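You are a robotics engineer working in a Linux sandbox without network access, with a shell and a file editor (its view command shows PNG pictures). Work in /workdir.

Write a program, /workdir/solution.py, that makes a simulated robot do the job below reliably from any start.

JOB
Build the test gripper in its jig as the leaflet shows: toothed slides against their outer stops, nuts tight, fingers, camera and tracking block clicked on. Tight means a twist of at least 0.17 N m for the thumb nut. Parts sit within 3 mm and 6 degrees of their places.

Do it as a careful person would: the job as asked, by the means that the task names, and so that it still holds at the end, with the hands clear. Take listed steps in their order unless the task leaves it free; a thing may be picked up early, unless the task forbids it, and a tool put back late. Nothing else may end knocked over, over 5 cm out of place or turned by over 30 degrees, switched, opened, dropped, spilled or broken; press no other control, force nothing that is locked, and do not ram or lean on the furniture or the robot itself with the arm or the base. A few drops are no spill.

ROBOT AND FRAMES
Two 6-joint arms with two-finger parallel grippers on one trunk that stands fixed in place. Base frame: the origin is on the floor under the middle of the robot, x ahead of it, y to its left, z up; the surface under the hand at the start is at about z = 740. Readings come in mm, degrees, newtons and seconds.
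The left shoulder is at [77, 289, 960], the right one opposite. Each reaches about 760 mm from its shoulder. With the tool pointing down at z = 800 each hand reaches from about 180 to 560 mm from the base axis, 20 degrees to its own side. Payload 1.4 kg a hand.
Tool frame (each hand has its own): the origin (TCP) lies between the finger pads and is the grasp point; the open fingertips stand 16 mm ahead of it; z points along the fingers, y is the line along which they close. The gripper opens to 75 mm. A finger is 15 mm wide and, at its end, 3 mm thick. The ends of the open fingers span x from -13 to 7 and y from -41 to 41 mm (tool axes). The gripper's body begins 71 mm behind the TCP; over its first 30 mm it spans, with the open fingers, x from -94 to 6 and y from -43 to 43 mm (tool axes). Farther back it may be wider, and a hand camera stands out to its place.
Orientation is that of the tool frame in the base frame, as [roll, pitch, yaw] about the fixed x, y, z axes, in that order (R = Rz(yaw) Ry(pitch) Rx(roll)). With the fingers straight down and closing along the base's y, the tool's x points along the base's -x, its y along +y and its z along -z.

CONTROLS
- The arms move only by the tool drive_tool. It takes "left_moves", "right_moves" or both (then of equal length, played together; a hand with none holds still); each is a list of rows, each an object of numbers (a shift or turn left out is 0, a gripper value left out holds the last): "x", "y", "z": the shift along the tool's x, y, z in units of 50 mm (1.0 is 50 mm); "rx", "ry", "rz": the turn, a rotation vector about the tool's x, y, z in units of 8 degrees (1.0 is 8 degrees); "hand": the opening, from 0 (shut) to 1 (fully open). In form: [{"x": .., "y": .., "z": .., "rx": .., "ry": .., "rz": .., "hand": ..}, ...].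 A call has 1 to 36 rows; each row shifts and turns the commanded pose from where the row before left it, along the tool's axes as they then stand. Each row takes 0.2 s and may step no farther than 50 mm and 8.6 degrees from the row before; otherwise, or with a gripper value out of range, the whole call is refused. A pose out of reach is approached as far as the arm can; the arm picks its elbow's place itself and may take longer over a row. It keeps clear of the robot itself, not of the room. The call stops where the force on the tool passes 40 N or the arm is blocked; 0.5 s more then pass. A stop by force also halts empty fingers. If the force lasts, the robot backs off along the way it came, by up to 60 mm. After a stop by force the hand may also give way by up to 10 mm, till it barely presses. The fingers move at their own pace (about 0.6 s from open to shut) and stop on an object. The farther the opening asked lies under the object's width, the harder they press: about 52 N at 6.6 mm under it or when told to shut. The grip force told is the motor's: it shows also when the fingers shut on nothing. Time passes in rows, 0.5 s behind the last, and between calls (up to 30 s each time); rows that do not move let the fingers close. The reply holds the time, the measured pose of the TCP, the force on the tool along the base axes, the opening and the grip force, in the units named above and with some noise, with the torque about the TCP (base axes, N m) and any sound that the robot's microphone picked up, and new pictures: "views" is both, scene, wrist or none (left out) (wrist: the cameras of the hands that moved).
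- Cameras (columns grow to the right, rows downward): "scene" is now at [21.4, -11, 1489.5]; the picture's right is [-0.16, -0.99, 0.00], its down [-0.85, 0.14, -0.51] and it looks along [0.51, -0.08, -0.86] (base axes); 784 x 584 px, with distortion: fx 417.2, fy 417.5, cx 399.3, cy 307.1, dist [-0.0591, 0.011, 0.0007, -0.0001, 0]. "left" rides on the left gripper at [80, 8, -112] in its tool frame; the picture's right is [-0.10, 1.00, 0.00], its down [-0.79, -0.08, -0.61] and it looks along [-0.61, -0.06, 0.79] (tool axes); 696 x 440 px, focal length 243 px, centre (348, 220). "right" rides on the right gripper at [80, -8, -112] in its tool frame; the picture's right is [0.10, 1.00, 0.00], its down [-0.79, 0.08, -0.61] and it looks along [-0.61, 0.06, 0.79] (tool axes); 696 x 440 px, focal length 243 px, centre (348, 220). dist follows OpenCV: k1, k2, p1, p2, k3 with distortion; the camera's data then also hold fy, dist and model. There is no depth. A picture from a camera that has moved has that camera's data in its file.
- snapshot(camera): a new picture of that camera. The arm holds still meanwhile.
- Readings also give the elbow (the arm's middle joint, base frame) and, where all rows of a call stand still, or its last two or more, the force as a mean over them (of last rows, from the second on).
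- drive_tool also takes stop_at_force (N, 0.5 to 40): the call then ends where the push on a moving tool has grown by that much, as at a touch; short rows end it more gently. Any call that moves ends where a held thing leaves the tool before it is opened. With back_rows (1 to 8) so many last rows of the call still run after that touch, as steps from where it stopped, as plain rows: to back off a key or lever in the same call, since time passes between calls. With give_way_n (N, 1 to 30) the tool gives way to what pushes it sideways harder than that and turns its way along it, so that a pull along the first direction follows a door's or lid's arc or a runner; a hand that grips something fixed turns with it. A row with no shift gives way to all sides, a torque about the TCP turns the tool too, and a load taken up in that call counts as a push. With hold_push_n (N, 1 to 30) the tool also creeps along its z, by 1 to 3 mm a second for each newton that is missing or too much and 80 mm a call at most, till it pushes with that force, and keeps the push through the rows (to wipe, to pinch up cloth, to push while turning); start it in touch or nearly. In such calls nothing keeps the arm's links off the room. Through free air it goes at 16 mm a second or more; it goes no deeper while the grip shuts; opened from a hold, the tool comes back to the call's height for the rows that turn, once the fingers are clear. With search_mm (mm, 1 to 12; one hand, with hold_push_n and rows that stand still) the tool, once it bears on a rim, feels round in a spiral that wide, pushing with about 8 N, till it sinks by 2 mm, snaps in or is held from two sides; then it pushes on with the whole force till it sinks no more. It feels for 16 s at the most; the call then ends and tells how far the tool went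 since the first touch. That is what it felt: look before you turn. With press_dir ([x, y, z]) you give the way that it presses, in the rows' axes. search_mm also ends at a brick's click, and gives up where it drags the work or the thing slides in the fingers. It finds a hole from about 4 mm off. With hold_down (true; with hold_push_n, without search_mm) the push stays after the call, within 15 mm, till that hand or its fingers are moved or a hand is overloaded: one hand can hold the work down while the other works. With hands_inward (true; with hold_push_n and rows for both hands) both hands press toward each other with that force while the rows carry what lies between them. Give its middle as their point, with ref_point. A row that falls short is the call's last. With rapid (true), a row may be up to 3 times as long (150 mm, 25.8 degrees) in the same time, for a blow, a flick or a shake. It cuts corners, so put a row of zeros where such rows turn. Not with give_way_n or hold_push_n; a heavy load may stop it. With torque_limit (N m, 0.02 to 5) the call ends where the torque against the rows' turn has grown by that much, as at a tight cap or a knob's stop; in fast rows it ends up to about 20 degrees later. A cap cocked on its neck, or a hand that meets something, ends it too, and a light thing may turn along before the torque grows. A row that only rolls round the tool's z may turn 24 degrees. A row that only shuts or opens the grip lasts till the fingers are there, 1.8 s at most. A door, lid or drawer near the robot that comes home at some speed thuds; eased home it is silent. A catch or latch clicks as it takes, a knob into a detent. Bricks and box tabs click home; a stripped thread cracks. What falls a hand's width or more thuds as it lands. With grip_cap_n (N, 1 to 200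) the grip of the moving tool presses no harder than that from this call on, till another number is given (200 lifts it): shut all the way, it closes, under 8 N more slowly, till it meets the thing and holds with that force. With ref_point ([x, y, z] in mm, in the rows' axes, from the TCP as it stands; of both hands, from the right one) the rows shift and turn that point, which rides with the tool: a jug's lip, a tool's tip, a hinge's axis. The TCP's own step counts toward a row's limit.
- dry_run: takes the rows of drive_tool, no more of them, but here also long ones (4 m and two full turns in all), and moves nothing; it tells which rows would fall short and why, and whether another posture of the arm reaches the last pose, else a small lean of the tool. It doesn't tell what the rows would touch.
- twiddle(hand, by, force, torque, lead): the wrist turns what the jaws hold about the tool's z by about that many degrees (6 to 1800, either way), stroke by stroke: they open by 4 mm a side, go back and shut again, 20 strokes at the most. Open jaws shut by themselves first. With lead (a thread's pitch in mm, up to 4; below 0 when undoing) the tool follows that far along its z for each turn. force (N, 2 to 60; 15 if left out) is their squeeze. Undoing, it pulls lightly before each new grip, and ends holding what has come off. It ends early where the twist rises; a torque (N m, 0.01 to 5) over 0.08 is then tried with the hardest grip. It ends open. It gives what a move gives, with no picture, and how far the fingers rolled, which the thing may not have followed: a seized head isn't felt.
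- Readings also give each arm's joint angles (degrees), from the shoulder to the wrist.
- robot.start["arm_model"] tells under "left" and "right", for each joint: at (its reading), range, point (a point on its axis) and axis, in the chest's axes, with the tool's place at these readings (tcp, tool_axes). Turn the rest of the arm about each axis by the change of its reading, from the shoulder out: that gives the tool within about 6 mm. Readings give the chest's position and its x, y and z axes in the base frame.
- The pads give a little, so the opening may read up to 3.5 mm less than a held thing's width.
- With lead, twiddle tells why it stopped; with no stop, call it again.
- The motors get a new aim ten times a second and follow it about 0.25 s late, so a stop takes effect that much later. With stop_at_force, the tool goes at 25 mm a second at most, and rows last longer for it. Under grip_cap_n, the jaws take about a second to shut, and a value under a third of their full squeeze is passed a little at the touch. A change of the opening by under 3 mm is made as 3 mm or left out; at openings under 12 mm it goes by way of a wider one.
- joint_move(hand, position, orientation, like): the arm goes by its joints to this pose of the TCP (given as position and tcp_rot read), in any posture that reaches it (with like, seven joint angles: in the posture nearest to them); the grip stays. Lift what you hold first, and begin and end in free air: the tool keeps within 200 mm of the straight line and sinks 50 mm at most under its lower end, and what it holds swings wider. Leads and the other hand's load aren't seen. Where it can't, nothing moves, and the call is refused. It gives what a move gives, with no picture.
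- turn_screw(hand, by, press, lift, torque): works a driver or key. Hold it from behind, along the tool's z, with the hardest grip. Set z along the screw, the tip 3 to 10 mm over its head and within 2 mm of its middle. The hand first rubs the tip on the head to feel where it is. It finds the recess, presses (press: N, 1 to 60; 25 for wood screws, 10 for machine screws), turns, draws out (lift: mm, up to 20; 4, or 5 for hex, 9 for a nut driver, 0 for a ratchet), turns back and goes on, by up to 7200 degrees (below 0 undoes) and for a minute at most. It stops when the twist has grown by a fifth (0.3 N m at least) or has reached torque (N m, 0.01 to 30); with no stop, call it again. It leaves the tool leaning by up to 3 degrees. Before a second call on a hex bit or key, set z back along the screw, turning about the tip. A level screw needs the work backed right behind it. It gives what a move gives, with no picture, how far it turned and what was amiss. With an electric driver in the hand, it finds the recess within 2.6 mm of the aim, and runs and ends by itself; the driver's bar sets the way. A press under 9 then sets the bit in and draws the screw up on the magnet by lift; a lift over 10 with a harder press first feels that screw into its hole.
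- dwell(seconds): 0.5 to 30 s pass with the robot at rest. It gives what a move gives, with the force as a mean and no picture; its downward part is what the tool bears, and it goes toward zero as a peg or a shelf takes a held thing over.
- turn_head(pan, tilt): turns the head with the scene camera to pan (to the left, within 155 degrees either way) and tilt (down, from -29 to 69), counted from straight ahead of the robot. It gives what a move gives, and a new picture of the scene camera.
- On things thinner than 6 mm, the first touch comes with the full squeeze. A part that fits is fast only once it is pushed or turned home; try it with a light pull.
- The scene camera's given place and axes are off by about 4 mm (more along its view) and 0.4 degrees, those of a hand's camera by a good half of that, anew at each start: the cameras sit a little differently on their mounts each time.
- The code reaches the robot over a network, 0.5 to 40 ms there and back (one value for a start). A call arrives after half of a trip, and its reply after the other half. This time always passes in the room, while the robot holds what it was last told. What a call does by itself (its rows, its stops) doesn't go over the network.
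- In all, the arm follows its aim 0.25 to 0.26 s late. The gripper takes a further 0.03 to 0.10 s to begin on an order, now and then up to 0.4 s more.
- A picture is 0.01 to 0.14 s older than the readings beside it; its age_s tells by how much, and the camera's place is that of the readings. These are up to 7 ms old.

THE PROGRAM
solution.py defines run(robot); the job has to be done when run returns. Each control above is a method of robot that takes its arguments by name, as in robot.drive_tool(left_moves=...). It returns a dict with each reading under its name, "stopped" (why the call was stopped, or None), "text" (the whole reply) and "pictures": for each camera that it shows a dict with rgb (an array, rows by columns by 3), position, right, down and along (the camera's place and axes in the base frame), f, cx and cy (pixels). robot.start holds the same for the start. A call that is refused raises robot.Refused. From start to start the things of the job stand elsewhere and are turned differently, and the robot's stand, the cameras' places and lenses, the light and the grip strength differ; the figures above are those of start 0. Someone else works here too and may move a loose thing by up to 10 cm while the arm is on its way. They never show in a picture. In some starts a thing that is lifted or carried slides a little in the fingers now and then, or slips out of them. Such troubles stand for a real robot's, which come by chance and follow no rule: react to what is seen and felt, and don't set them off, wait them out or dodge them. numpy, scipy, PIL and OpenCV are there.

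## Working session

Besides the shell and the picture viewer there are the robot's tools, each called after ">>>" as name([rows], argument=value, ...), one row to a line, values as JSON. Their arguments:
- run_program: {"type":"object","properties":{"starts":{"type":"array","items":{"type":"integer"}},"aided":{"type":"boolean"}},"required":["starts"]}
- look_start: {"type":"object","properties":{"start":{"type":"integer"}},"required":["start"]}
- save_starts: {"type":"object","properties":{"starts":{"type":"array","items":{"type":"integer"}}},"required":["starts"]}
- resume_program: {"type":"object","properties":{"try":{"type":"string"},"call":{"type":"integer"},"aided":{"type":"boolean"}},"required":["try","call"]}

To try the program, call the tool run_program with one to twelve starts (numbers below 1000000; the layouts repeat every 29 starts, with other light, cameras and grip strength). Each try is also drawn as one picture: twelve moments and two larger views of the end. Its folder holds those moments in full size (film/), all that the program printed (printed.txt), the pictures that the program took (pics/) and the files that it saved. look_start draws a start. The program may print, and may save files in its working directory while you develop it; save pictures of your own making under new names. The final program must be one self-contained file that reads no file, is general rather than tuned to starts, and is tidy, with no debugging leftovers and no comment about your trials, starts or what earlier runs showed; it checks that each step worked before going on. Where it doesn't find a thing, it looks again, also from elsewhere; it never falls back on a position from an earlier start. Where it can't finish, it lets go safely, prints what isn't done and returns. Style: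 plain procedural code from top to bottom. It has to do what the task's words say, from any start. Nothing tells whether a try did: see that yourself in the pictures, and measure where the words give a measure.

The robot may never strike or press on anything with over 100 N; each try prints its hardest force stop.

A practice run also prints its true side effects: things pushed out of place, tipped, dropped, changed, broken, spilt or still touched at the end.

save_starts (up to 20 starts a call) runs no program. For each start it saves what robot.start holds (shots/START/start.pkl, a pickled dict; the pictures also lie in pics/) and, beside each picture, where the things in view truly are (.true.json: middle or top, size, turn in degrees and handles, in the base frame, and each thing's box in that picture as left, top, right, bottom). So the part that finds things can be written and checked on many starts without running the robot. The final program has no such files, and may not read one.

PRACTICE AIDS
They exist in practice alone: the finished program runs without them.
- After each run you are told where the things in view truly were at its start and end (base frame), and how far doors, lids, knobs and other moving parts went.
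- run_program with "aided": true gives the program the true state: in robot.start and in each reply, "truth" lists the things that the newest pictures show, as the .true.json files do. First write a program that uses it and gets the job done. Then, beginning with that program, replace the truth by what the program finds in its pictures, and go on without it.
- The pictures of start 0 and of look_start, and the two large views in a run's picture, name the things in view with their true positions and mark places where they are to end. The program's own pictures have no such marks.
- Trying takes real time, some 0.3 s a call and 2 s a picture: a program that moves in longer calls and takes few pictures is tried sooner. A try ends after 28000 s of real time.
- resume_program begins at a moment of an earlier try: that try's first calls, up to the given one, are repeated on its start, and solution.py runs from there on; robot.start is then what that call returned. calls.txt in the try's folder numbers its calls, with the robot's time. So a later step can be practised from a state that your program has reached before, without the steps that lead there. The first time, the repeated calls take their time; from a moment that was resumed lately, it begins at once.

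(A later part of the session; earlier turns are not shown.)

```bash
cd /workdir && cat src/g_find.py src/h_move.py
```

```text
# ---------------------------------------------------------------------------
# Finding things: what differs from the table's colour is matched against the parts' shapes
# ---------------------------------------------------------------------------

LYING = [3, 3, 0.3, 0.4, 0.4, 7]  # how well a thing is placed by its outline alone, and what the table leaves open
PROPPED = [3, 3, 4, 7, 7, 7]


def on_level(view, pixels, z):
    """Where the sight lines through pixels meet a level."""
    camera = camera_located(view)[0]
    flat = (np.asarray(pixels, float) - view["centre"]) / view["f"]
    rays = np.concatenate([flat, np.ones(flat.shape[:-1] + (1,))], -1) @ camera[:3, :3].T
    return camera[:3, 3] + rays * (z - camera[2, 3]) / np.minimum(rays[..., 2:], -0.05)


def mask_of(view, shapes, grow=0):
    mask = silhouette(view, seen_from(camera_located(view)[0], shapes))
    kernel = cv2.getStructuringElement(cv2.MORPH_ELLIPSE, (2 * abs(grow) + 1,) * 2)
    return (cv2.dilate if grow > 0 else cv2.erode)(mask, kernel) > 0


def colours(view):
    """Each pixel's colour as against the table round it; HIDDEN where an arm may be."""
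    if "colours" not in view:
        logs = np.log(cv2.GaussianBlur(view["rgb"].astype(np.float32), (0, 0), 0.9) + 4)
        tints = np.dstack([logs[..., 0] - logs[..., 1], logs[..., 2] - logs[..., 1], logs.mean(2)])
        arms = [pair for hand in HANDS for pair in arm_shapes(hand)[bool(held_by(hand)):]
                if hand != view["camera"] or pair[0] is not CAMERA_CASE]
        covered = mask_of(view, arms, 3)
        view["table"] = mask_of(view, [(thing["shape"], thing["pose"]) for thing in things_of("table")], -3)
        bare = view["table"] & ~covered & ~mask_of(view, fixed_shapes())
        tints -= np.median(tints[bare] if bare.sum() > 500 else tints[~covered], axis=0)
        bare = (bare & (np.hypot(tints[..., 0], tints[..., 1]) < 0.06) & (tints[..., 2] > -0.9)).astype(np.float32)
        tints -= cv2.blur(tints * bare[..., None], (81, 81)) / (cv2.blur(bare, (81, 81))[..., None] + 0.02)
        red, blue, light = np.moveaxis(tints, 2, 0)
        grey = (blue > 0.075) | (light < -1.0) | (light > 0.25)
        if view["camera"] == "scene":
            grey |= np.abs(light - cv2.medianBlur(np.ascontiguousarray(light), 5)) > 0.08
        view["colours"] = np.select([covered, red > np.where(blue < -0.2, 0.36, 0.2), (red < -0.2) & (blue > 0.3),
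                                     red < -0.28, blue < -0.2, grey],
                                    [HIDDEN, ORANGE, BLUE, GREEN, YELLOW, GREY], PLAIN).astype(np.uint8)
    return view["colours"]


def fixed_shapes():
    return [(thing["shape"], place_of(thing)) for thing in THINGS if thing["kind"] in ("jig", "housing", "leaflet")]


def having(labels, wanted):
    return np.isin(np.arange(HIDDEN + 1), wanted)[labels]


def unexplained(view):
    """The colours of a picture, with all that known things account for marked as HIDDEN."""
    labels = colours(view).copy()
    for thing in THINGS:
        if thing["kind"] != "table":
            own = having(labels, [GREY] + KINDS[thing["kind"]]["colours"]) | (thing["kind"] == "leaflet")
            labels[own & mask_of(view, [(thing["shape"], place_of(thing))], 3)] = HIDDEN
    return labels


def strays(view):
    """The patches on the table that no known thing accounts for, largest first."""
    labels = unexplained(view)
    odd = (labels != PLAIN) & (labels != HIDDEN) & view["table"]
    odd = cv2.morphologyEx(odd.astype(np.uint8), cv2.MORPH_OPEN, np.ones((3, 3), np.uint8))
    count, parts, _, middles = cv2.connectedComponentsWithStats(cv2.dilate(odd, np.ones((3, 3), np.uint8)))
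    eye, patches = camera_located(view)[0], []
    for i in range(1, count):
        pixels = np.argwhere((parts == i) & (odd > 0))
        place = on_level(view, middles[i], TABLE + 10)
        depth = (place - eye[:3, 3]) @ eye[:3, 2]
        area = len(pixels) * (depth / view["f"]) ** 2 * depth / length(place - eye[:3, 3])
        if area > 110:
            shares = np.bincount(labels[tuple(pixels.T)], minlength=HIDDEN) / len(pixels)
            patches.append(dict(place=place, area=area, pixels=pixels[:, ::-1], colours=np.flatnonzero(shares > 0.2)))
    return sorted(patches, key=lambda patch: -patch["area"])


def colour_fill(view, kind, T):
    """The share of a thing's unhidden outline that has its colours, and the share that is unhidden."""
    body = KINDS[kind]["shape"]
    seen = inverse(camera_located(view)[0]) @ T
    pixels = np.argwhere(silhouette(view, [(body, seen)]))
    if len(pixels) < 8:
        return 0.0, 0.0
    pixels = pixels[thinned(len(pixels), 300)]
    rays = unit(np.c_[(pixels[:, ::-1] - view["centre"]) / view["f"], np.ones(len(pixels))])
    labels = colours(view)[tuple(pixels.T)]
    front = rays * (length(apply(seen, body["centre"])) - 0.3 * body["reach"])
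    shown = (labels != HIDDEN) & ~hidden(front, blockers(view, (body, T)), 0.0)
    inside = in_picture(view, project(view, apply(seen, body["hull"]))).mean()
    return having(labels[shown], KINDS[kind]["colours"]).sum() / max(shown.sum(), 1), shown.mean() * inside


def tone_error(view, kind, T):
    """How badly the light and dark spots of a part fit the picture, from 0 to 1; the pose is in the camera's frame."""
    marks = KINDS[kind].get("tones", np.zeros((0, 7)))
    points, normals = apply(T, marks[:, :3]), marks[:, 3:6] @ T[:3, :3].T
    shown = (dot(normals, unit(points)) < -0.3) & in_picture(view, project(view, points))
    shown &= ~hidden(points + 0.7 * normals, blockers(view) + [(KINDS[kind]["shape"], T)], -0.2)
    tone, normals = marks[shown, 6], normals[shown]
    if not tone.any():
        return 0.1
    light = sample(view["smooth"], project(view, points[shown])).mean(-1)
    weights = np.exp(6 * normals @ normals.T) * tone
    return np.abs(np.clip((light * weights.sum(1) / (weights @ light) - 0.45) / 0.4, 0, 1) - tone).mean()


def outline_matches(view, labels, kind, place, turns, span):
    """Slides a kind's outline over the picture within span of a place, at each turn: a list of (score, pose)."""
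    body, back = KINDS[kind]["shape"], inverse(camera_located(view)[0])
    seen = apply(back, place)
    per_mm = view["f"] / seen[2] * length(seen) / seen[2]
    zoom = min(1.0, 28 / (body["reach"] * per_mm))
    half, slack = int(1.15 * body["reach"] * per_mm * zoom) + 3, int(span * per_mm * zoom) + 1
    worth = having(labels, KINDS[kind]["colours"]) - np.float32(0.8) * (labels == PLAIN)
    pixel = project(view, seen)
    window = cv2.warpAffine(cv2.blur(worth, (round(1 / zoom),) * 2), np.c_[zoom * np.eye(2), half + slack - zoom * pixel],
                            (2 * (half + slack) + 1,) * 2)
    matches = []
    for turn in turns:
        T = shift(*place[:2] - apply(turn, body["centre"])[:2], TABLE) @ turn
        middle = apply(T, body["centre"])
        small = dict(f=view["f"] * zoom, centre=half + zoom * (view["centre"] - project(view, apply(back, middle))))
        outline = silhouette(small, [(body, back @ T)], (2 * half + 1,) * 2).astype(np.float32)
        _, score, _, at = cv2.minMaxLoc(cv2.matchTemplate(window, outline, cv2.TM_CCORR))
        matches.append((score / zoom ** 2, T, middle, pixel + (np.array(at) - slack) / zoom))
    scores, poses, middles, pixels = (np.array(column) for column in zip(*matches))
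    poses[:, :3, 3] += on_level(view, pixels, middles[:, 2:]) - middles
    return [(scores[i], poses[i]) for i in np.argsort(-scores)]


def fit_guess(view, kind, T, spread):
    """Fits a part that is not yet known to a picture, from a guess of its pose; None if it does not show."""
    guess = dict(shape=KINDS[kind]["shape"], pose=T, parent=None)
    fit = fit_located(view, guess["shape"], (T, located(None)[1]), doubt_about(guess, np.eye(4), spread))
    if fit:
        fit.update(kind=kind, place=camera_located(view)[0] @ fit["pose"])
    return fit


def overlap(view, labels, patch, kind, T):
    """How well a part's outline and a patch cover each other, from 0 to 1."""
    outline = mask_of(view, [(KINDS[kind]["shape"], T)])
    own = having(labels, KINDS[kind]["colours"])
    left_out = (own & ~outline)[patch["pixels"][:, 1], patch["pixels"][:, 0]].sum()
    return (own & outline).sum() / max(1, ((own | (labels == PLAIN)) & outline).sum() + left_out)


def guesses_for(view, labels, patch):
    """The kinds and poses whose outlines fit a patch about equally well."""
    guesses = []
    for kind, data in KINDS.items():
        if "grips" in data and set(data["colours"]) & set(patch["colours"]):
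            for rest in resting_poses(kind):
                turns = rz(np.arange(0, 360 / data["turns"] if abs(rest[2, 2]) > 0.99 else 360, 10.0)) @ rest
                found = outline_matches(view, labels, kind, patch["place"], turns, 8 + 0.3 * np.sqrt(patch["area"]))
                for _ in range(4):
                    guesses += [(score, kind, T) for score, T in found[:1]]
                    found = [(score, T) for score, T in found if gap(T, guesses[-1][2])[1] > 25]
    best = max([score for score, _, _ in guesses], default=0)
    return [(kind, T) for score, kind, T in guesses if score > 0.8 * best > 0]


def recognise(view, patch):
    """Adds the part that best explains a patch to the known things; None if no part does."""
    labels, fits = unexplained(view), []
    for kind, T in guesses_for(view, labels, patch):
        beside = clearance([(KINDS[kind]["shape"], T)], thing_shapes(*things_of("table")), 5) < 3
        spread = PROPPED if beside else LYING
        fit = fit_guess(view, kind, T, spread)
        if fit:
            fit.update(spread=spread, overlap=overlap(view, labels, patch, kind, fit["place"]))
            fit["merit"] += fit["overlap"] - 1.5 * tone_error(view, kind, fit["pose"]) + 0.03 * (T[2, 2] > 0.99)
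            fits.append(fit)
    longest = max([fit["length"] for fit in fits], default=0)
    best = max(fits, key=lambda fit: fit["merit"] - (fit["met"] - 0.3) * (1 - fit["length"] / longest) / 2, default=None)
    if best and best["overlap"] > 0.6 and best["met"] > 0.5 and best["merit"] > 1.1:
        thing = add_thing(best["kind"], best["place"], np.multiply(best["spread"], [3, 3, 1, 1, 1, 2]))
        if best["spread"] is LYING:
            lay_flat(thing)
        return thing
    return None


def lay_flat(thing):
    """Sets a part's pose level on the table, in the way of lying that it is nearest to."""
    T, body = thing["pose"], thing["shape"]
    ups = np.array([rest[2] for rest in resting_poses(thing["kind"])])[:, :3] @ alike(thing["kind"])[:, :3, :3]
    up = max(ups.reshape(-1, 3) @ T[:3, :3].T, key=lambda up: up[2])
    T = about(apply(T, body["centre"]), turn_onto(up, UP)) @ T
    thing["pose"] = shift(z=TABLE - apply(T, body["hull"])[:, 2].min()) @ T


def find_fixture(view, kind, span):
    """Adds a thing that stands roughly square to the robot, where its outline and edges fit best."""
    labels, turns = unexplained(view), rz(np.arange(-120, -59, 4.0))
    matches = [outline_matches(view, labels, kind, patch["place"], turns, span)[0]
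               for patch in strays(view) if patch["area"] > 2000]
    if not matches:
        raise Trouble(f"the {kind} was not found")
    place = apply(max(matches, key=lambda match: match[0])[1], KINDS[kind]["shape"]["centre"])
    return add_thing(kind, outline_matches(view, labels, kind, place, turns, 20)[0][1], [8, 8, 0.05, 0.05, 0.05, 4])


# ---------------------------------------------------------------------------
# Moving an arm; paths are lists of joint readings
# ---------------------------------------------------------------------------

TRAVEL, CARRY, NEAR, CREEP = 40.0, 30.0, 10.0, 3.0  # millimetres a row
ROW_UNITS = np.array([50, 50, 50, 8, 8, 8])
ARM_TO_ARM = 25.0  # kept between the arms on top of any other margin


def call(control, driven=(), **arguments):
    reply = getattr(WORLD["robot"], control)(**arguments)
    if "left_position" in reply:
        take_readings(reply, driven)
    return reply


def aimed_at(hand):
    return joints_for(hand, ARMS[hand]["aim"])


def in_steps(hand, start, end, pace):
    """The joint angles on from start to end, in steps of at most pace millimetres and a like turn."""
    tools = link_frames(hand, np.linspace(start, end, 7))[6]
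    distance, angle = 6 * np.max([gap(a, b) for a, b in zip(tools, tools[1:])], 0)
    return np.linspace(start, end, 2 + int(max(distance / pace, angle / min(7.5, pace / 4))))[1:]


def rows_through(aim, tools):
    """The rows that lead an aim through tool poses, rounded as the robot rounds them, and the aim after each."""
    rows, aims = [], []
    for T in tools:
        twist = to_twist(inverse(aim) @ T)
        twist = np.r_[twist[:3].round(1), twist[3:].round(2)]
        aim = aim @ from_twist(twist)
        rows.append(dict(zip(("x", "y", "z", "rx", "ry", "rz"), (twist / ROW_UNITS).tolist())))
        aims.append(aim)
    return rows, aims


def drive(hand, path, pace, opening=None, **options):
    """Leads the arm's aim along a path and lets the arm settle; the reply tells whether it was stopped."""
    arm, joints = ARMS[hand], [aimed_at(hand)]
    for q in path:
        if joint_room(q) < -1:
            raise Trouble(f"the {hand} arm can't reach as far as it should")
        joints += list(in_steps(hand, joints[-1], q, pace))
    rows, aims = rows_through(arm["aim"], link_frames(hand, np.array(joints[1:] + joints[-1:]))[6])
    if opening is not None:
        rows[0]["hand"] = float(np.clip(opening / WIDE_OPEN, 0, 1))
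    for first in range(0, len(rows), 36):
        reply = call("drive_tool", [hand], **{hand + "_moves": rows[first:first + 36]}, **options)
        arm["aim"] = aims[first:first + 36][-1]
        if reply["stopped"] or "out of reach" in reply["text"]:
            arm["aim"] = read_pose(reply, hand)
            reply["stopped"] = reply["stopped"] or "it fell short"
            break
    return reply


def move(hand, path, pace, opening=None):
    """A drive that is to meet nothing."""
    stopped = drive(hand, path, pace, opening)["stopped"]
    if stopped:
        raise Trouble(f"the {hand} arm was stopped: {stopped}")


def set_jaws(hand, opening, **options):
    row = dict(hand=float(np.clip(opening / WIDE_OPEN, 0, 1)))
    return call("drive_tool", **{hand + "_moves": [row, {}, {}]}, **options)


def straight(hand, start, end):
    """The path on which the tool goes straight from one true pose to another."""
    count = 2 + int(gap(start, end)[0] / 12)
    return readings_for(hand, np.array([between(start, end, f) for f in np.linspace(0, 1, count)[1:]]))


def surroundings(hand, *but):
    return thing_shapes(*but) + WORLD["clutter"], arm_shapes(OTHER[hand])


def room_at(hand, q, around, opening, enough):
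    """How far the arm, with what it holds, is from all round it at these readings."""
    shapes = arm_shapes(hand, q, opening)
    return min(clearance(shapes, around[0], enough), clearance(shapes, around[1], enough + ARM_TO_ARM) - ARM_TO_ARM)


def is_free(hand, path, around, opening, margins):
    """Whether a path keeps its margins, which hold at its start and its end and widen away from them."""
    spacing = 6.0
    steps = np.vstack([in_steps(hand, a, b, spacing) for a, b in zip(path, path[1:])])
    i = 0
    while i < len(steps):
        needed = min(25.0, margins[0] + 0.2 * spacing * i, margins[1] + 0.2 * spacing * (len(steps) - 1 - i))
        room = room_at(hand, steps[i], around, opening, 90.0)
        if room < needed:
            return False
        i += 1 + int((room - 0.7 * needed) / (1.5 * spacing))
    return True


def raised(hand, q, height):
    """Readings near q at which the tool is higher by so much."""
    for _ in range(3):
        rates = joint_rates(hand, link_frames(hand, q), link_frames(hand, q)[6][:3, 3])
        q = q + rates.T @ np.linalg.solve(rates @ rates.T + 0.5 * np.eye(6), [0, 0, height / 3, 0, 0, 0])
    return np.clip(q, JOINT_LOW + 2, JOINT_HIGH - 5)


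def parked(hand):
    return joints_for(hand, shift(230, -500 * SIDE[hand], 1010) @ rz(-45 * SIDE[hand]) @ DOWN)


def free_path(hand, goal, opening):
    """A path to the goal that keeps clear of everything; None if there is none."""
    start, around = ARMS[hand]["q"], surroundings(hand)
    margins = [min(room, 0.4 * room) - 2 for room in (room_at(hand, q, around, opening, 30.0) for q in (start, goal))]
    heights = [(0, 0), (40, 40), (80, 80), (30, 130), (130, 30), (140, 140)]
    for middle in ([], [raised(hand, (start + goal) / 2, 160)], [parked(hand)]):
        for first, last in heights:
            path = [raised(hand, start, first)] * (first > 0) + middle + [raised(hand, goal, last)] * (last > 0) + [goal]
            if is_free(hand, [start] + path, around, opening, margins):
                return path
    return None


def travel(hand, goal, opening=None):
    """Takes the arm to these readings round all that is known."""
    if np.abs(goal - ARMS[hand]["q"]).max() > 1.5 or opening is not None:
        path = free_path(hand, goal, max(ARMS[hand]["opening"], opening or 0))
        if path is None:
            raise Trouble(f"the {hand} arm found no free way")
        move(hand, path, CARRY if held_by(hand) else TRAVEL, opening)


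def park(hand):
    travel(hand, parked(hand))
```

```bash
cd /workdir && cat src/i_look.py src/j_plan.py
```

```text
# ---------------------------------------------------------------------------
# Looking: choosing where a hand camera goes, and keeping the list of things up to date
# ---------------------------------------------------------------------------

HAND_CORNERS = np.vstack([apply(T, body["hull"]) for body, T in hand_shapes(np.eye(4), WIDE_OPEN)])
HAND_CORNERS = HAND_CORNERS[ConvexHull(HAND_CORNERS).vertices]
SIGHT_TURNS = np.array([rz(azimuth) @ ry(90 + slope) @ rz(roll) for azimuth in range(0, 360, 15)
                        for slope in (12, 24, 38, 52, 66, 80) for roll in range(0, 360, 20)])


def snapshot(camera):
    return dict(make_view(call("snapshot", camera=camera)["pictures"][camera]), camera=camera)


def is_loose(thing):
    return "grips" in KINDS[thing["kind"]] and thing["parent"] is None


def play_of(thing):
    """The covariance by which a thing may have slid since it was last seen."""
    if is_held(thing) and "play" not in thing:
        return doubt_about(thing, place_of(thing["parent"]), [3, 0.3, 3, 1.5, 7, 1.5])
    return doubt_about(thing, np.eye(4), thing.get("play", np.zeros(6)))


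def is_good(fit):
    return bool(fit) and fit["met"] > 0.45 and fit["surprise"] < 35


def measure(view, thing):
    """Takes in where a picture shows a thing. Returns True if it is there, False if not, None if it can't be told."""
    fit, play = fit_located(view, thing["shape"], located(thing)), play_of(thing)
    if not fit:
        return None
    slid = fit_located(view, thing["shape"], located(thing), play) if play.any() else None
    if is_good(slid) and slid["met"] > fit["met"] + 0.05 and likelihood(slid, play) > likelihood(slid) + 2:
        say('   SLID',thing['kind'],slid['twist'],fit['met'],slid['met'])
        WORLD["cov"][thing["slot"], thing["slot"]] += play
        fit = slid
    DEV['fit']=fit
    if is_good(fit):
        take_in(fit)
        return True
    fill, shown = colour_fill(view, thing["kind"], place_of(thing))
    return False if shown > 0.5 and (fit["met"] < 0.33 or fill < 0.25) else None


def look(camera):
    """A new picture, in which the known things are measured. Loose parts that are plainly gone are forgotten."""
    view = snapshot(camera)
    back = inverse(camera_located(view)[0])
    for thing in sorted(THINGS, key=lambda thing: (thing["kind"] != "housing", -thing["shape"]["reach"])):
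        seen = apply(back, middle_of(thing))
        near = camera == "scene" or length(seen) < 250 + 2 * thing["shape"]["reach"]
        thing["seen"] = None
        if near and seen[2] > 0 and thing["kind"] not in ("table", "leaflet"):
            thing["seen"] = measure(view, thing)
            if thing["seen"] is False and is_loose(thing):
                forget(thing)
    return view


def go_and_look(hand, target, cost, distances=(130, 165, 200, 240, 290)):
    """Looks at a point from the free viewpoint of least cost(sight directions, distances, joint readings)."""
    mount = CAMERA_MOUNT[hand] @ from_twist(ARMS[hand]["errors"][MOUNT])
    eyes = np.vstack([shift(*target) @ SIGHT_TURNS @ shift(z=-distance) for distance in distances])
    eyes, tools = np.vstack([eyes, eyes]), np.vstack([eyes @ rx(-aside) @ inverse(mount) for aside in (14, 27)])
    q = joints_for(hand, tools) - ARMS[hand]["errors"][ZERO]
    usable = np.flatnonzero(joint_room(q) > 6)
    usable = usable[apply(tools[usable], HAND_CORNERS)[..., 2].min(1) > TABLE + 35]
    around, tries = surroundings(hand), 0
    sight_lines = eyes[:, None, :3, 3] + np.linspace(0, 0.75, 6)[:, None] * (target - eyes[:, None, :3, 3])
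    for body, T in around[1][bool(held_by(OTHER[hand])):]:
        usable = usable[least_distances(body, T, apply(tools[usable], HAND_CORNERS)) > 40]
        usable = usable[least_distances(body, T, sight_lines[usable]) > 5]
    eyes, tools, q = eyes[usable], tools[usable], q[usable]
    costs = cost(eyes[:, :3, 2], np.linalg.norm(eyes[:, :3, 3] - target, axis=1), q)
    for i in np.argsort(costs + 0.05 * np.abs(q - ARMS[hand]["q"]).max(1))[:600]:
        reading = readings_for(hand, tools[i])
        short_of_it = np.array([[0, 0, length(eyes[i][:3, 3] - target) - 30]])
        if (joint_room(reading) > 3 and room_at(hand, reading, around, None, 25.0) > 20
                and not hidden(short_of_it, seen_from(eyes[i], thing_shapes() + around[1]), 4.0)[0]):
            path, tries = free_path(hand, reading, None), tries + 1
            if path:
                move(hand, path, TRAVEL)
                return look(hand)
            if tries > 5:
                break
    raise Trouble(f"the {hand} camera found no place to look from")


def sight_cost(azimuth, slope, distance=150):
    """Prefers to look along an azimuth, sloping down so far, from about a distance."""
    way = (rz(azimuth) @ ry(slope))[:3, 0]
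    return lambda sights, distances, q: angle_between(sights, way) + 0.2 * np.abs(distances - distance)


def hand_for(point):
    return "left" if point[1] > 0 else "right"


def bearing(hand, point):
    return heading(point - shoulder(hand))


def find_workplace():
    """Finds the table, the leaflet, the jig with the housing, and the rack in the head camera's picture."""
    view = snapshot("scene")
    THINGS.clear()

    def settle(thing):
        fit = fit_located(view, thing["shape"], located(thing))
        if not fit or fit["met"] < 0.3:
            raise Trouble(f"the {thing['kind']} was not found")
        thing["pose"] = thing["pose"] @ from_twist(fit["twist"])

    settle(add_thing("table", shift(630, 0, TABLE), [25, 60, 0.01, 0.01, 0.01, 0.7]))
    settle(find_fixture(view, "leaflet", 130))
    jig = find_fixture(view, "jig", 30)
    WORLD["housing"] = add_thing("housing", np.eye(4), [0.5, 0.5, 0.1, 0.1, 0.1, 0.5], jig)
    WORLD["built"] = dict(housing=WORLD["housing"])
    for thing in (WORLD["housing"], jig, find_fixture(view, "rack", 30)):
        if not measure(view, thing):
            raise Trouble(f"the {thing['kind']} was not found")
    note_clutter(view)


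def measure_mount(view):
    """Takes in where a hand camera sits, from the open jaws in its picture."""
    T, rates = relative(camera_located(view), located(view["camera"]))
    fit = fit_edges(view, OPEN_JAWS, T, rates @ WORLD["cov"] @ rates.T, [])
    if not fit or fit["met"] < 0.5:
        return False
    take_in(dict(fit, rates=rates, floor=variance([0.2, 0.2, 0.4, 0.3, 0.3, 0.3])))
    return True


def calibrate(hand):
    """Learns an arm's reading errors by looking at the housing from postures that differ widely."""
    target, postures, mounted = middle_of(WORLD["housing"]), [], measure_mount(snapshot(hand))

    def cost(sights, distances, q):
        novelty = np.min([np.linalg.norm(q - other, axis=1) for other in postures], 0) if postures else 0
        return angle_between(sights, -UP) * (0.2 if postures else 1) - novelty + 3 * np.maximum(20 - joint_room(q), 0)

    for attempt in range(12):
        view = go_and_look(hand, target, cost, (170, 210) if postures else (260 + 10 * attempt,))
        mounted = mounted or measure_mount(view)
        if WORLD["housing"]["seen"]:
            postures.append(ARMS[hand]["q"])
        if len(postures) == 6 and mounted:
            return park(hand)
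    raise Trouble(f"the {hand} camera does not see the housing where it should be")


def note_clutter(view):
    """Keeps the arms off whatever stands on the table and is not known."""
    patches, WORLD["clutter"] = strays(view), []
    for patch in patches:
        feet = np.vstack([on_level(view, patch["pixels"], TABLE + z)[:, :2] for z in (8, 0.3 * np.sqrt(patch["area"]))])
        corners = cv2.boxPoints(cv2.minAreaRect(feet.astype(np.float32))).astype(float)
        height = min(75.0, 20 + 1.2 * np.sqrt(patch["area"]))
        body = shape(prism(corners[ConvexHull(corners).vertices] - patch["place"][:2], 0, height))
        WORLD["clutter"].append((body, shift(*patch["place"][:2], TABLE)))
    return patches


def identify(view, places):
    """Recognises the patches that a hand camera sees whole and from near, close to one of the places."""
    eye = camera_located(view)[0][:3, 3]
    covered = cv2.dilate((colours(view) == HIDDEN).astype(np.uint8), np.ones((3, 3), np.uint8))
    tried = []
    while True:
        patch = next((patch for patch in strays(view) if patch["area"] > 200 and length(patch["place"] - eye) < 300
                      and any(length(patch["place"] - place) < 45 for place in places)
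                      and all(length(patch["place"] - place) > 3 for place in tried)
                      and in_picture(view, patch["pixels"], 2).all()
                      and covered[patch["pixels"][:, 1], patch["pixels"][:, 0]].mean() < 0.02), None)
        if patch is None:
            return
        tried.append(patch["place"])
        thing = recognise(view, patch)
        if thing and not measure(view, thing):
            forget(thing)


def examine(place, attempt):
    """Looks at a place from above, from another side with each attempt."""
    hand = hand_for(place)
    park(OTHER[hand])
    return go_and_look(hand, place, sight_cost(bearing(hand, place) + (0, 60, -60)[attempt % 3], 62, 190))


def take_stock():
    """Compares the head camera's picture with what is known, and has a close look at all that is new."""
    for hand in HANDS:
        park(hand)
    scene = look("scene")
    while True:
        places = [patch["place"] for patch in note_clutter(scene)]
        looks = [sum(length(place - other) < 20 for other in WORLD["examined"]) for place in places]
        if min(looks, default=2) >= 2:
            return
        count, place = min(zip(looks, places), key=lambda pair: (pair[0] >= 2, hand_for(pair[1]), pair[0], pair[1][1]))
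        WORLD["examined"].append(place)
        identify(examine(place, count), places)


def find_card():
    """The card stands in the rack, where the head camera can't tell it from its holder."""
    card = add_thing("card", place_of(things_of("rack")[0]) @ CARD_IN_RACK, [1.5, 1.5, 0.7, 3, 3, 2])
    place, hand = middle_of(card), hand_for(middle_of(card))
    park(OTHER[hand])
    for turn in (-40, 40, 0):
        go_and_look(hand, place, sight_cost(turn, 45))
        if card["seen"] is not None:
            return
    forget(card)


def find_bore(pinion):
    """The teeth leave three ways open in which the pinion's square bore may lie; a look into it tells which."""
    for attempt in range(3):
        place, up = middle_of(pinion), place_of(pinion)[:3, 2]
        hand = hand_for(place)
        park(OTHER[hand])
        view = go_and_look(hand, place, lambda sights, distances, q: (
            np.abs(wrap(angle_between(sights, up), 180)) + 0.2 * np.abs(distances - 130 - 35 * attempt)))
        T = inverse(camera_located(view)[0]) @ place_of(pinion)
        x, y = np.meshgrid(*[np.linspace(-6, 6, 61)] * 2)
        face = lifted(np.c_[x.ravel(), y.ravel()], 18.5 if T[:3, 2] @ T[:3, 3] < 0 else 0.5)
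        light = sample(view["smooth"], project(view, apply(T, face))).mean(-1).reshape(x.shape)
        along_y, along_x = np.gradient(np.log(light + 15))
        slopes = (along_x + 1j * along_y)[np.hypot(x, y) < 5.3]
        squareness = np.average(np.exp(4j * np.angle(slopes)), weights=np.abs(slopes) ** 1.5 + 1e-9)
        say('  bore',pinion['seen'],abs(squareness),np.degrees(np.angle(squareness)) / 4)
        if pinion["seen"] and abs(squareness) > 0.3:
            pinion["pose"] = pinion["pose"] @ rz(30 * round(np.degrees(np.angle(squareness)) / 120))
            return


# ---------------------------------------------------------------------------
# Planning grasps: which hand takes a part how, and where it is set down to be taken anew
# ---------------------------------------------------------------------------

PAD_DEPTHS = {4: 0.0, 8: 1.0, 11: 3.0, 14: 7.0}  # how far toward the fingertips the grip point lies, and its cost
STANDOFF, LIFT = 40.0, 30.0
REGRASP_COST = 25.0


def grasps(kind):
    """All ways to hold a part: the tool's poses in its frame, with grip frames, widths and costs."""
    if "grasps" not in KINDS[kind]:
        rows = [(shift(*point) @ turn_onto(Y_AXIS, axis) @ rz(flip) @ ry(angle), depth, width, cost + PAD_DEPTHS[depth])
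                for point, axis, width, cost in KINDS[kind]["grips"] for flip in (0, 180)
                for angle in range(0, 360, 10) for depth in PAD_DEPTHS]
        grips, depths, widths, costs = (np.array(column) for column in zip(*rows))
        tools = grips @ np.array([shift(1.5, 0, -depth) for depth in depths])
        KINDS[kind]["grasps"] = dict(tools=tools, grips=grips, widths=widths, costs=costs, fits={})
    return KINDS[kind]["grasps"]


def grasp_fits(kind, i):
    """Whether the hand can close on the part without meeting it anywhere else."""
    data = grasps(kind)
    if i not in data["fits"]:
        part = [(KINDS[kind]["shape"], np.eye(4))]
        data["fits"][i] = all(clearance(hand_shapes(data["tools"][i], data["widths"][i] + spare), part, 2.0) > 1.3
                              for spare in (4, 12))
    return data["fits"][i]


def standoff(tool):
    return shift(*STANDOFF * unit(UP - tool[:3, 2])) @ tool


def stance_costs(hand, kind, T, rise):
    """What each grasp costs with the part at a pose, from which it has to rise; infinite where the arm can't."""
    data = grasps(kind)
    tools, costs = T @ data["tools"], np.full(len(data["tools"]), np.inf)
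    i = np.flatnonzero(tools[:, 2, 2] < 0.02)
    i = i[joint_room(joints_for(hand, tools[i])) > -8]
    i = i[apply(tools[i], HAND_CORNERS * [1, 0.5, 1])[..., 2].min(1) > TABLE + 0.5]
    q = np.array([readings_for(hand, shift(z=z) @ tools[i]) for z in (0, rise)])
    room, stretch = joint_room(q).min(0), np.maximum(80 - q[..., 2].min(0), 0)
    lean = angle_between(tools[i, :3, 2], -UP)
    costs[i] = np.where(room > 5, (lean / 25) ** 2 + (np.maximum(18 - room, 0) / 3) ** 2 + (stretch / 17) ** 3, np.inf)
    return costs


def stance_opening(hand, kind, i, T, rise, around):
    """How wide the jaws may open with the part at a pose; None if the hand has no room there or on its way."""
    data, body = grasps(kind), KINDS[kind]["shape"]
    tool, width = T @ data["tools"][i], data["widths"][i]
    poses = [tool, between(tool, standoff(tool), 0.4), shift(z=rise / 2) @ tool, standoff(tool)]
    readings = readings_for(hand, np.array(poses))
    if joint_room(readings).min() < 2:
        return None
    for spare in (18, 12, 7):
        opening = min(width + spare, WIDE_OPEN)
        if (all(clearance(arm_shapes(hand, q, opening)[-7:], around, margin) >= margin
                for q, margin in zip(readings, (1.5, 2.5, 2.5, 6)))
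                and all(clearance(hand_shapes(U, opening), [(body, T)], 1.0) > 0.8 for U in poses[1::2])):
            return opening
    return None


def free_spots(thing, count):
    """Clear places on the table to set a part down, one each near a few points that the hands reach well."""
    table = things_of("table")[0]
    grid = np.array([[x, y, TABLE + 8] for x in np.arange(table["pose"][0, 3] - 300, 520, 15)
                     for y in np.arange(-420, 421, 15.0)])
    room = np.min([distance_to(body, apply(inverse(T), grid))
                   for body, T in thing_shapes(thing, table) + WORLD["clutter"]], 0) - thing["shape"]["reach"]
    costs = [np.where(room > 8, np.linalg.norm(grid[:, :2] - wish, axis=1) - 4 * np.minimum(room, 55), np.inf)
             for wish in ((370, 0), (390, -280), (390, 280))[:count]]
    return [grid[cost.argmin(), :2] for cost in costs if np.isfinite(cost.min())]


def cheapest_chain(costs, goals, usable):
    """The cheapest list of (hold, from, to) from place 0 to one of the goals. costs[place, hold] gets struck out
    where usable(place, hold) says no."""
    while True:
        left, levels = np.where(goals, 0, np.inf), []
        for _ in range(4 if len(costs) > 1 + goals.sum() else 1):
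            onward = costs + left[:, None]
            through = costs + onward.min(0) + REGRASP_COST
            levels.append((through.argmin(1), onward.argmin(0)))
            left = np.where(goals, 0, through.min(1))
        if not np.isfinite(left[0]):
            return None
        chain, place = [], 0
        for holds, places in levels[::-1]:
            if not goals[place]:
                chain.append((holds[place], place, places[holds[place]]))
                place = chain[-1][2]
        failed = next(((place, hold) for hold, *ends in chain for place in ends if not usable(place, hold)), None)
        if failed is None:
            return chain
        costs[failed] = np.inf


def plan_grasp(thing, seats, rise, shunned):
    """The next carry on a part's way to one of its seats, keeping off the grasps that have failed."""
    kind, data = thing["kind"], grasps(thing["kind"])
    count, around = len(data["tools"]), thing_shapes(thing) + WORLD["clutter"]
    basic = data["costs"].copy()
    for tool in shunned:
        basic += 15 * (angle_between(data["tools"][:, :3, 1:3].swapaxes(1, 2), tool[:3, 1:3].T).max(1) < 25)
    for regrasping in (False, True):
        places = [(place_of(thing), LIFT)] + [(seat, rise) for seat in seats]
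        for spot in free_spots(thing, 3) if regrasping else []:
            places += [(shift(*spot, TABLE) @ rz(yaw) @ rest, LIFT) for rest in steady_poses(kind) for yaw in range(0, 360, 30)]
        goals = np.array([0 < i <= len(seats) for i in range(len(places))])
        costs = np.array([np.concatenate([stance_costs(hand, kind, *place) + basic / 2 for hand in HANDS])
                          for place in places], np.float32)
        costs[goals] *= 2
        openings = {}

        def usable(place, hold):
            hand, i = HANDS[hold // count], hold % count
            if not grasp_fits(kind, i):
                costs[:, i::count] = np.inf
                return False
            if (place, hold) not in openings:
                openings[place, hold] = stance_opening(hand, kind, i, *places[place], around)
            return openings[place, hold] is not None

        chain = cheapest_chain(costs, goals, usable)
        if chain and (regrasping or costs[0, chain[0][0]] + costs[chain[0][2], chain[0][0]] < REGRASP_COST + 10):
            hold, _, end = chain[0]
            i = hold % count
            return dict(hand=HANDS[hold // count], tool=data["tools"][i], grip=data["grips"][i], width=data["widths"][i],
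                        opening=openings[0, hold], release=openings[end, hold], to=places[end][0],
                        seat=end - 1 if goals[end] else None, chain=len(chain), cost=costs[0, hold] + costs[end, hold])
    raise Trouble(f"no way was found to grasp the {kind}")


def steady_poses(kind):
    """The ways of lying that rest on a flat face."""
    return [rest for rest in resting_poses(kind) if np.abs(rest[2, :3]).max() > 0.999]
```

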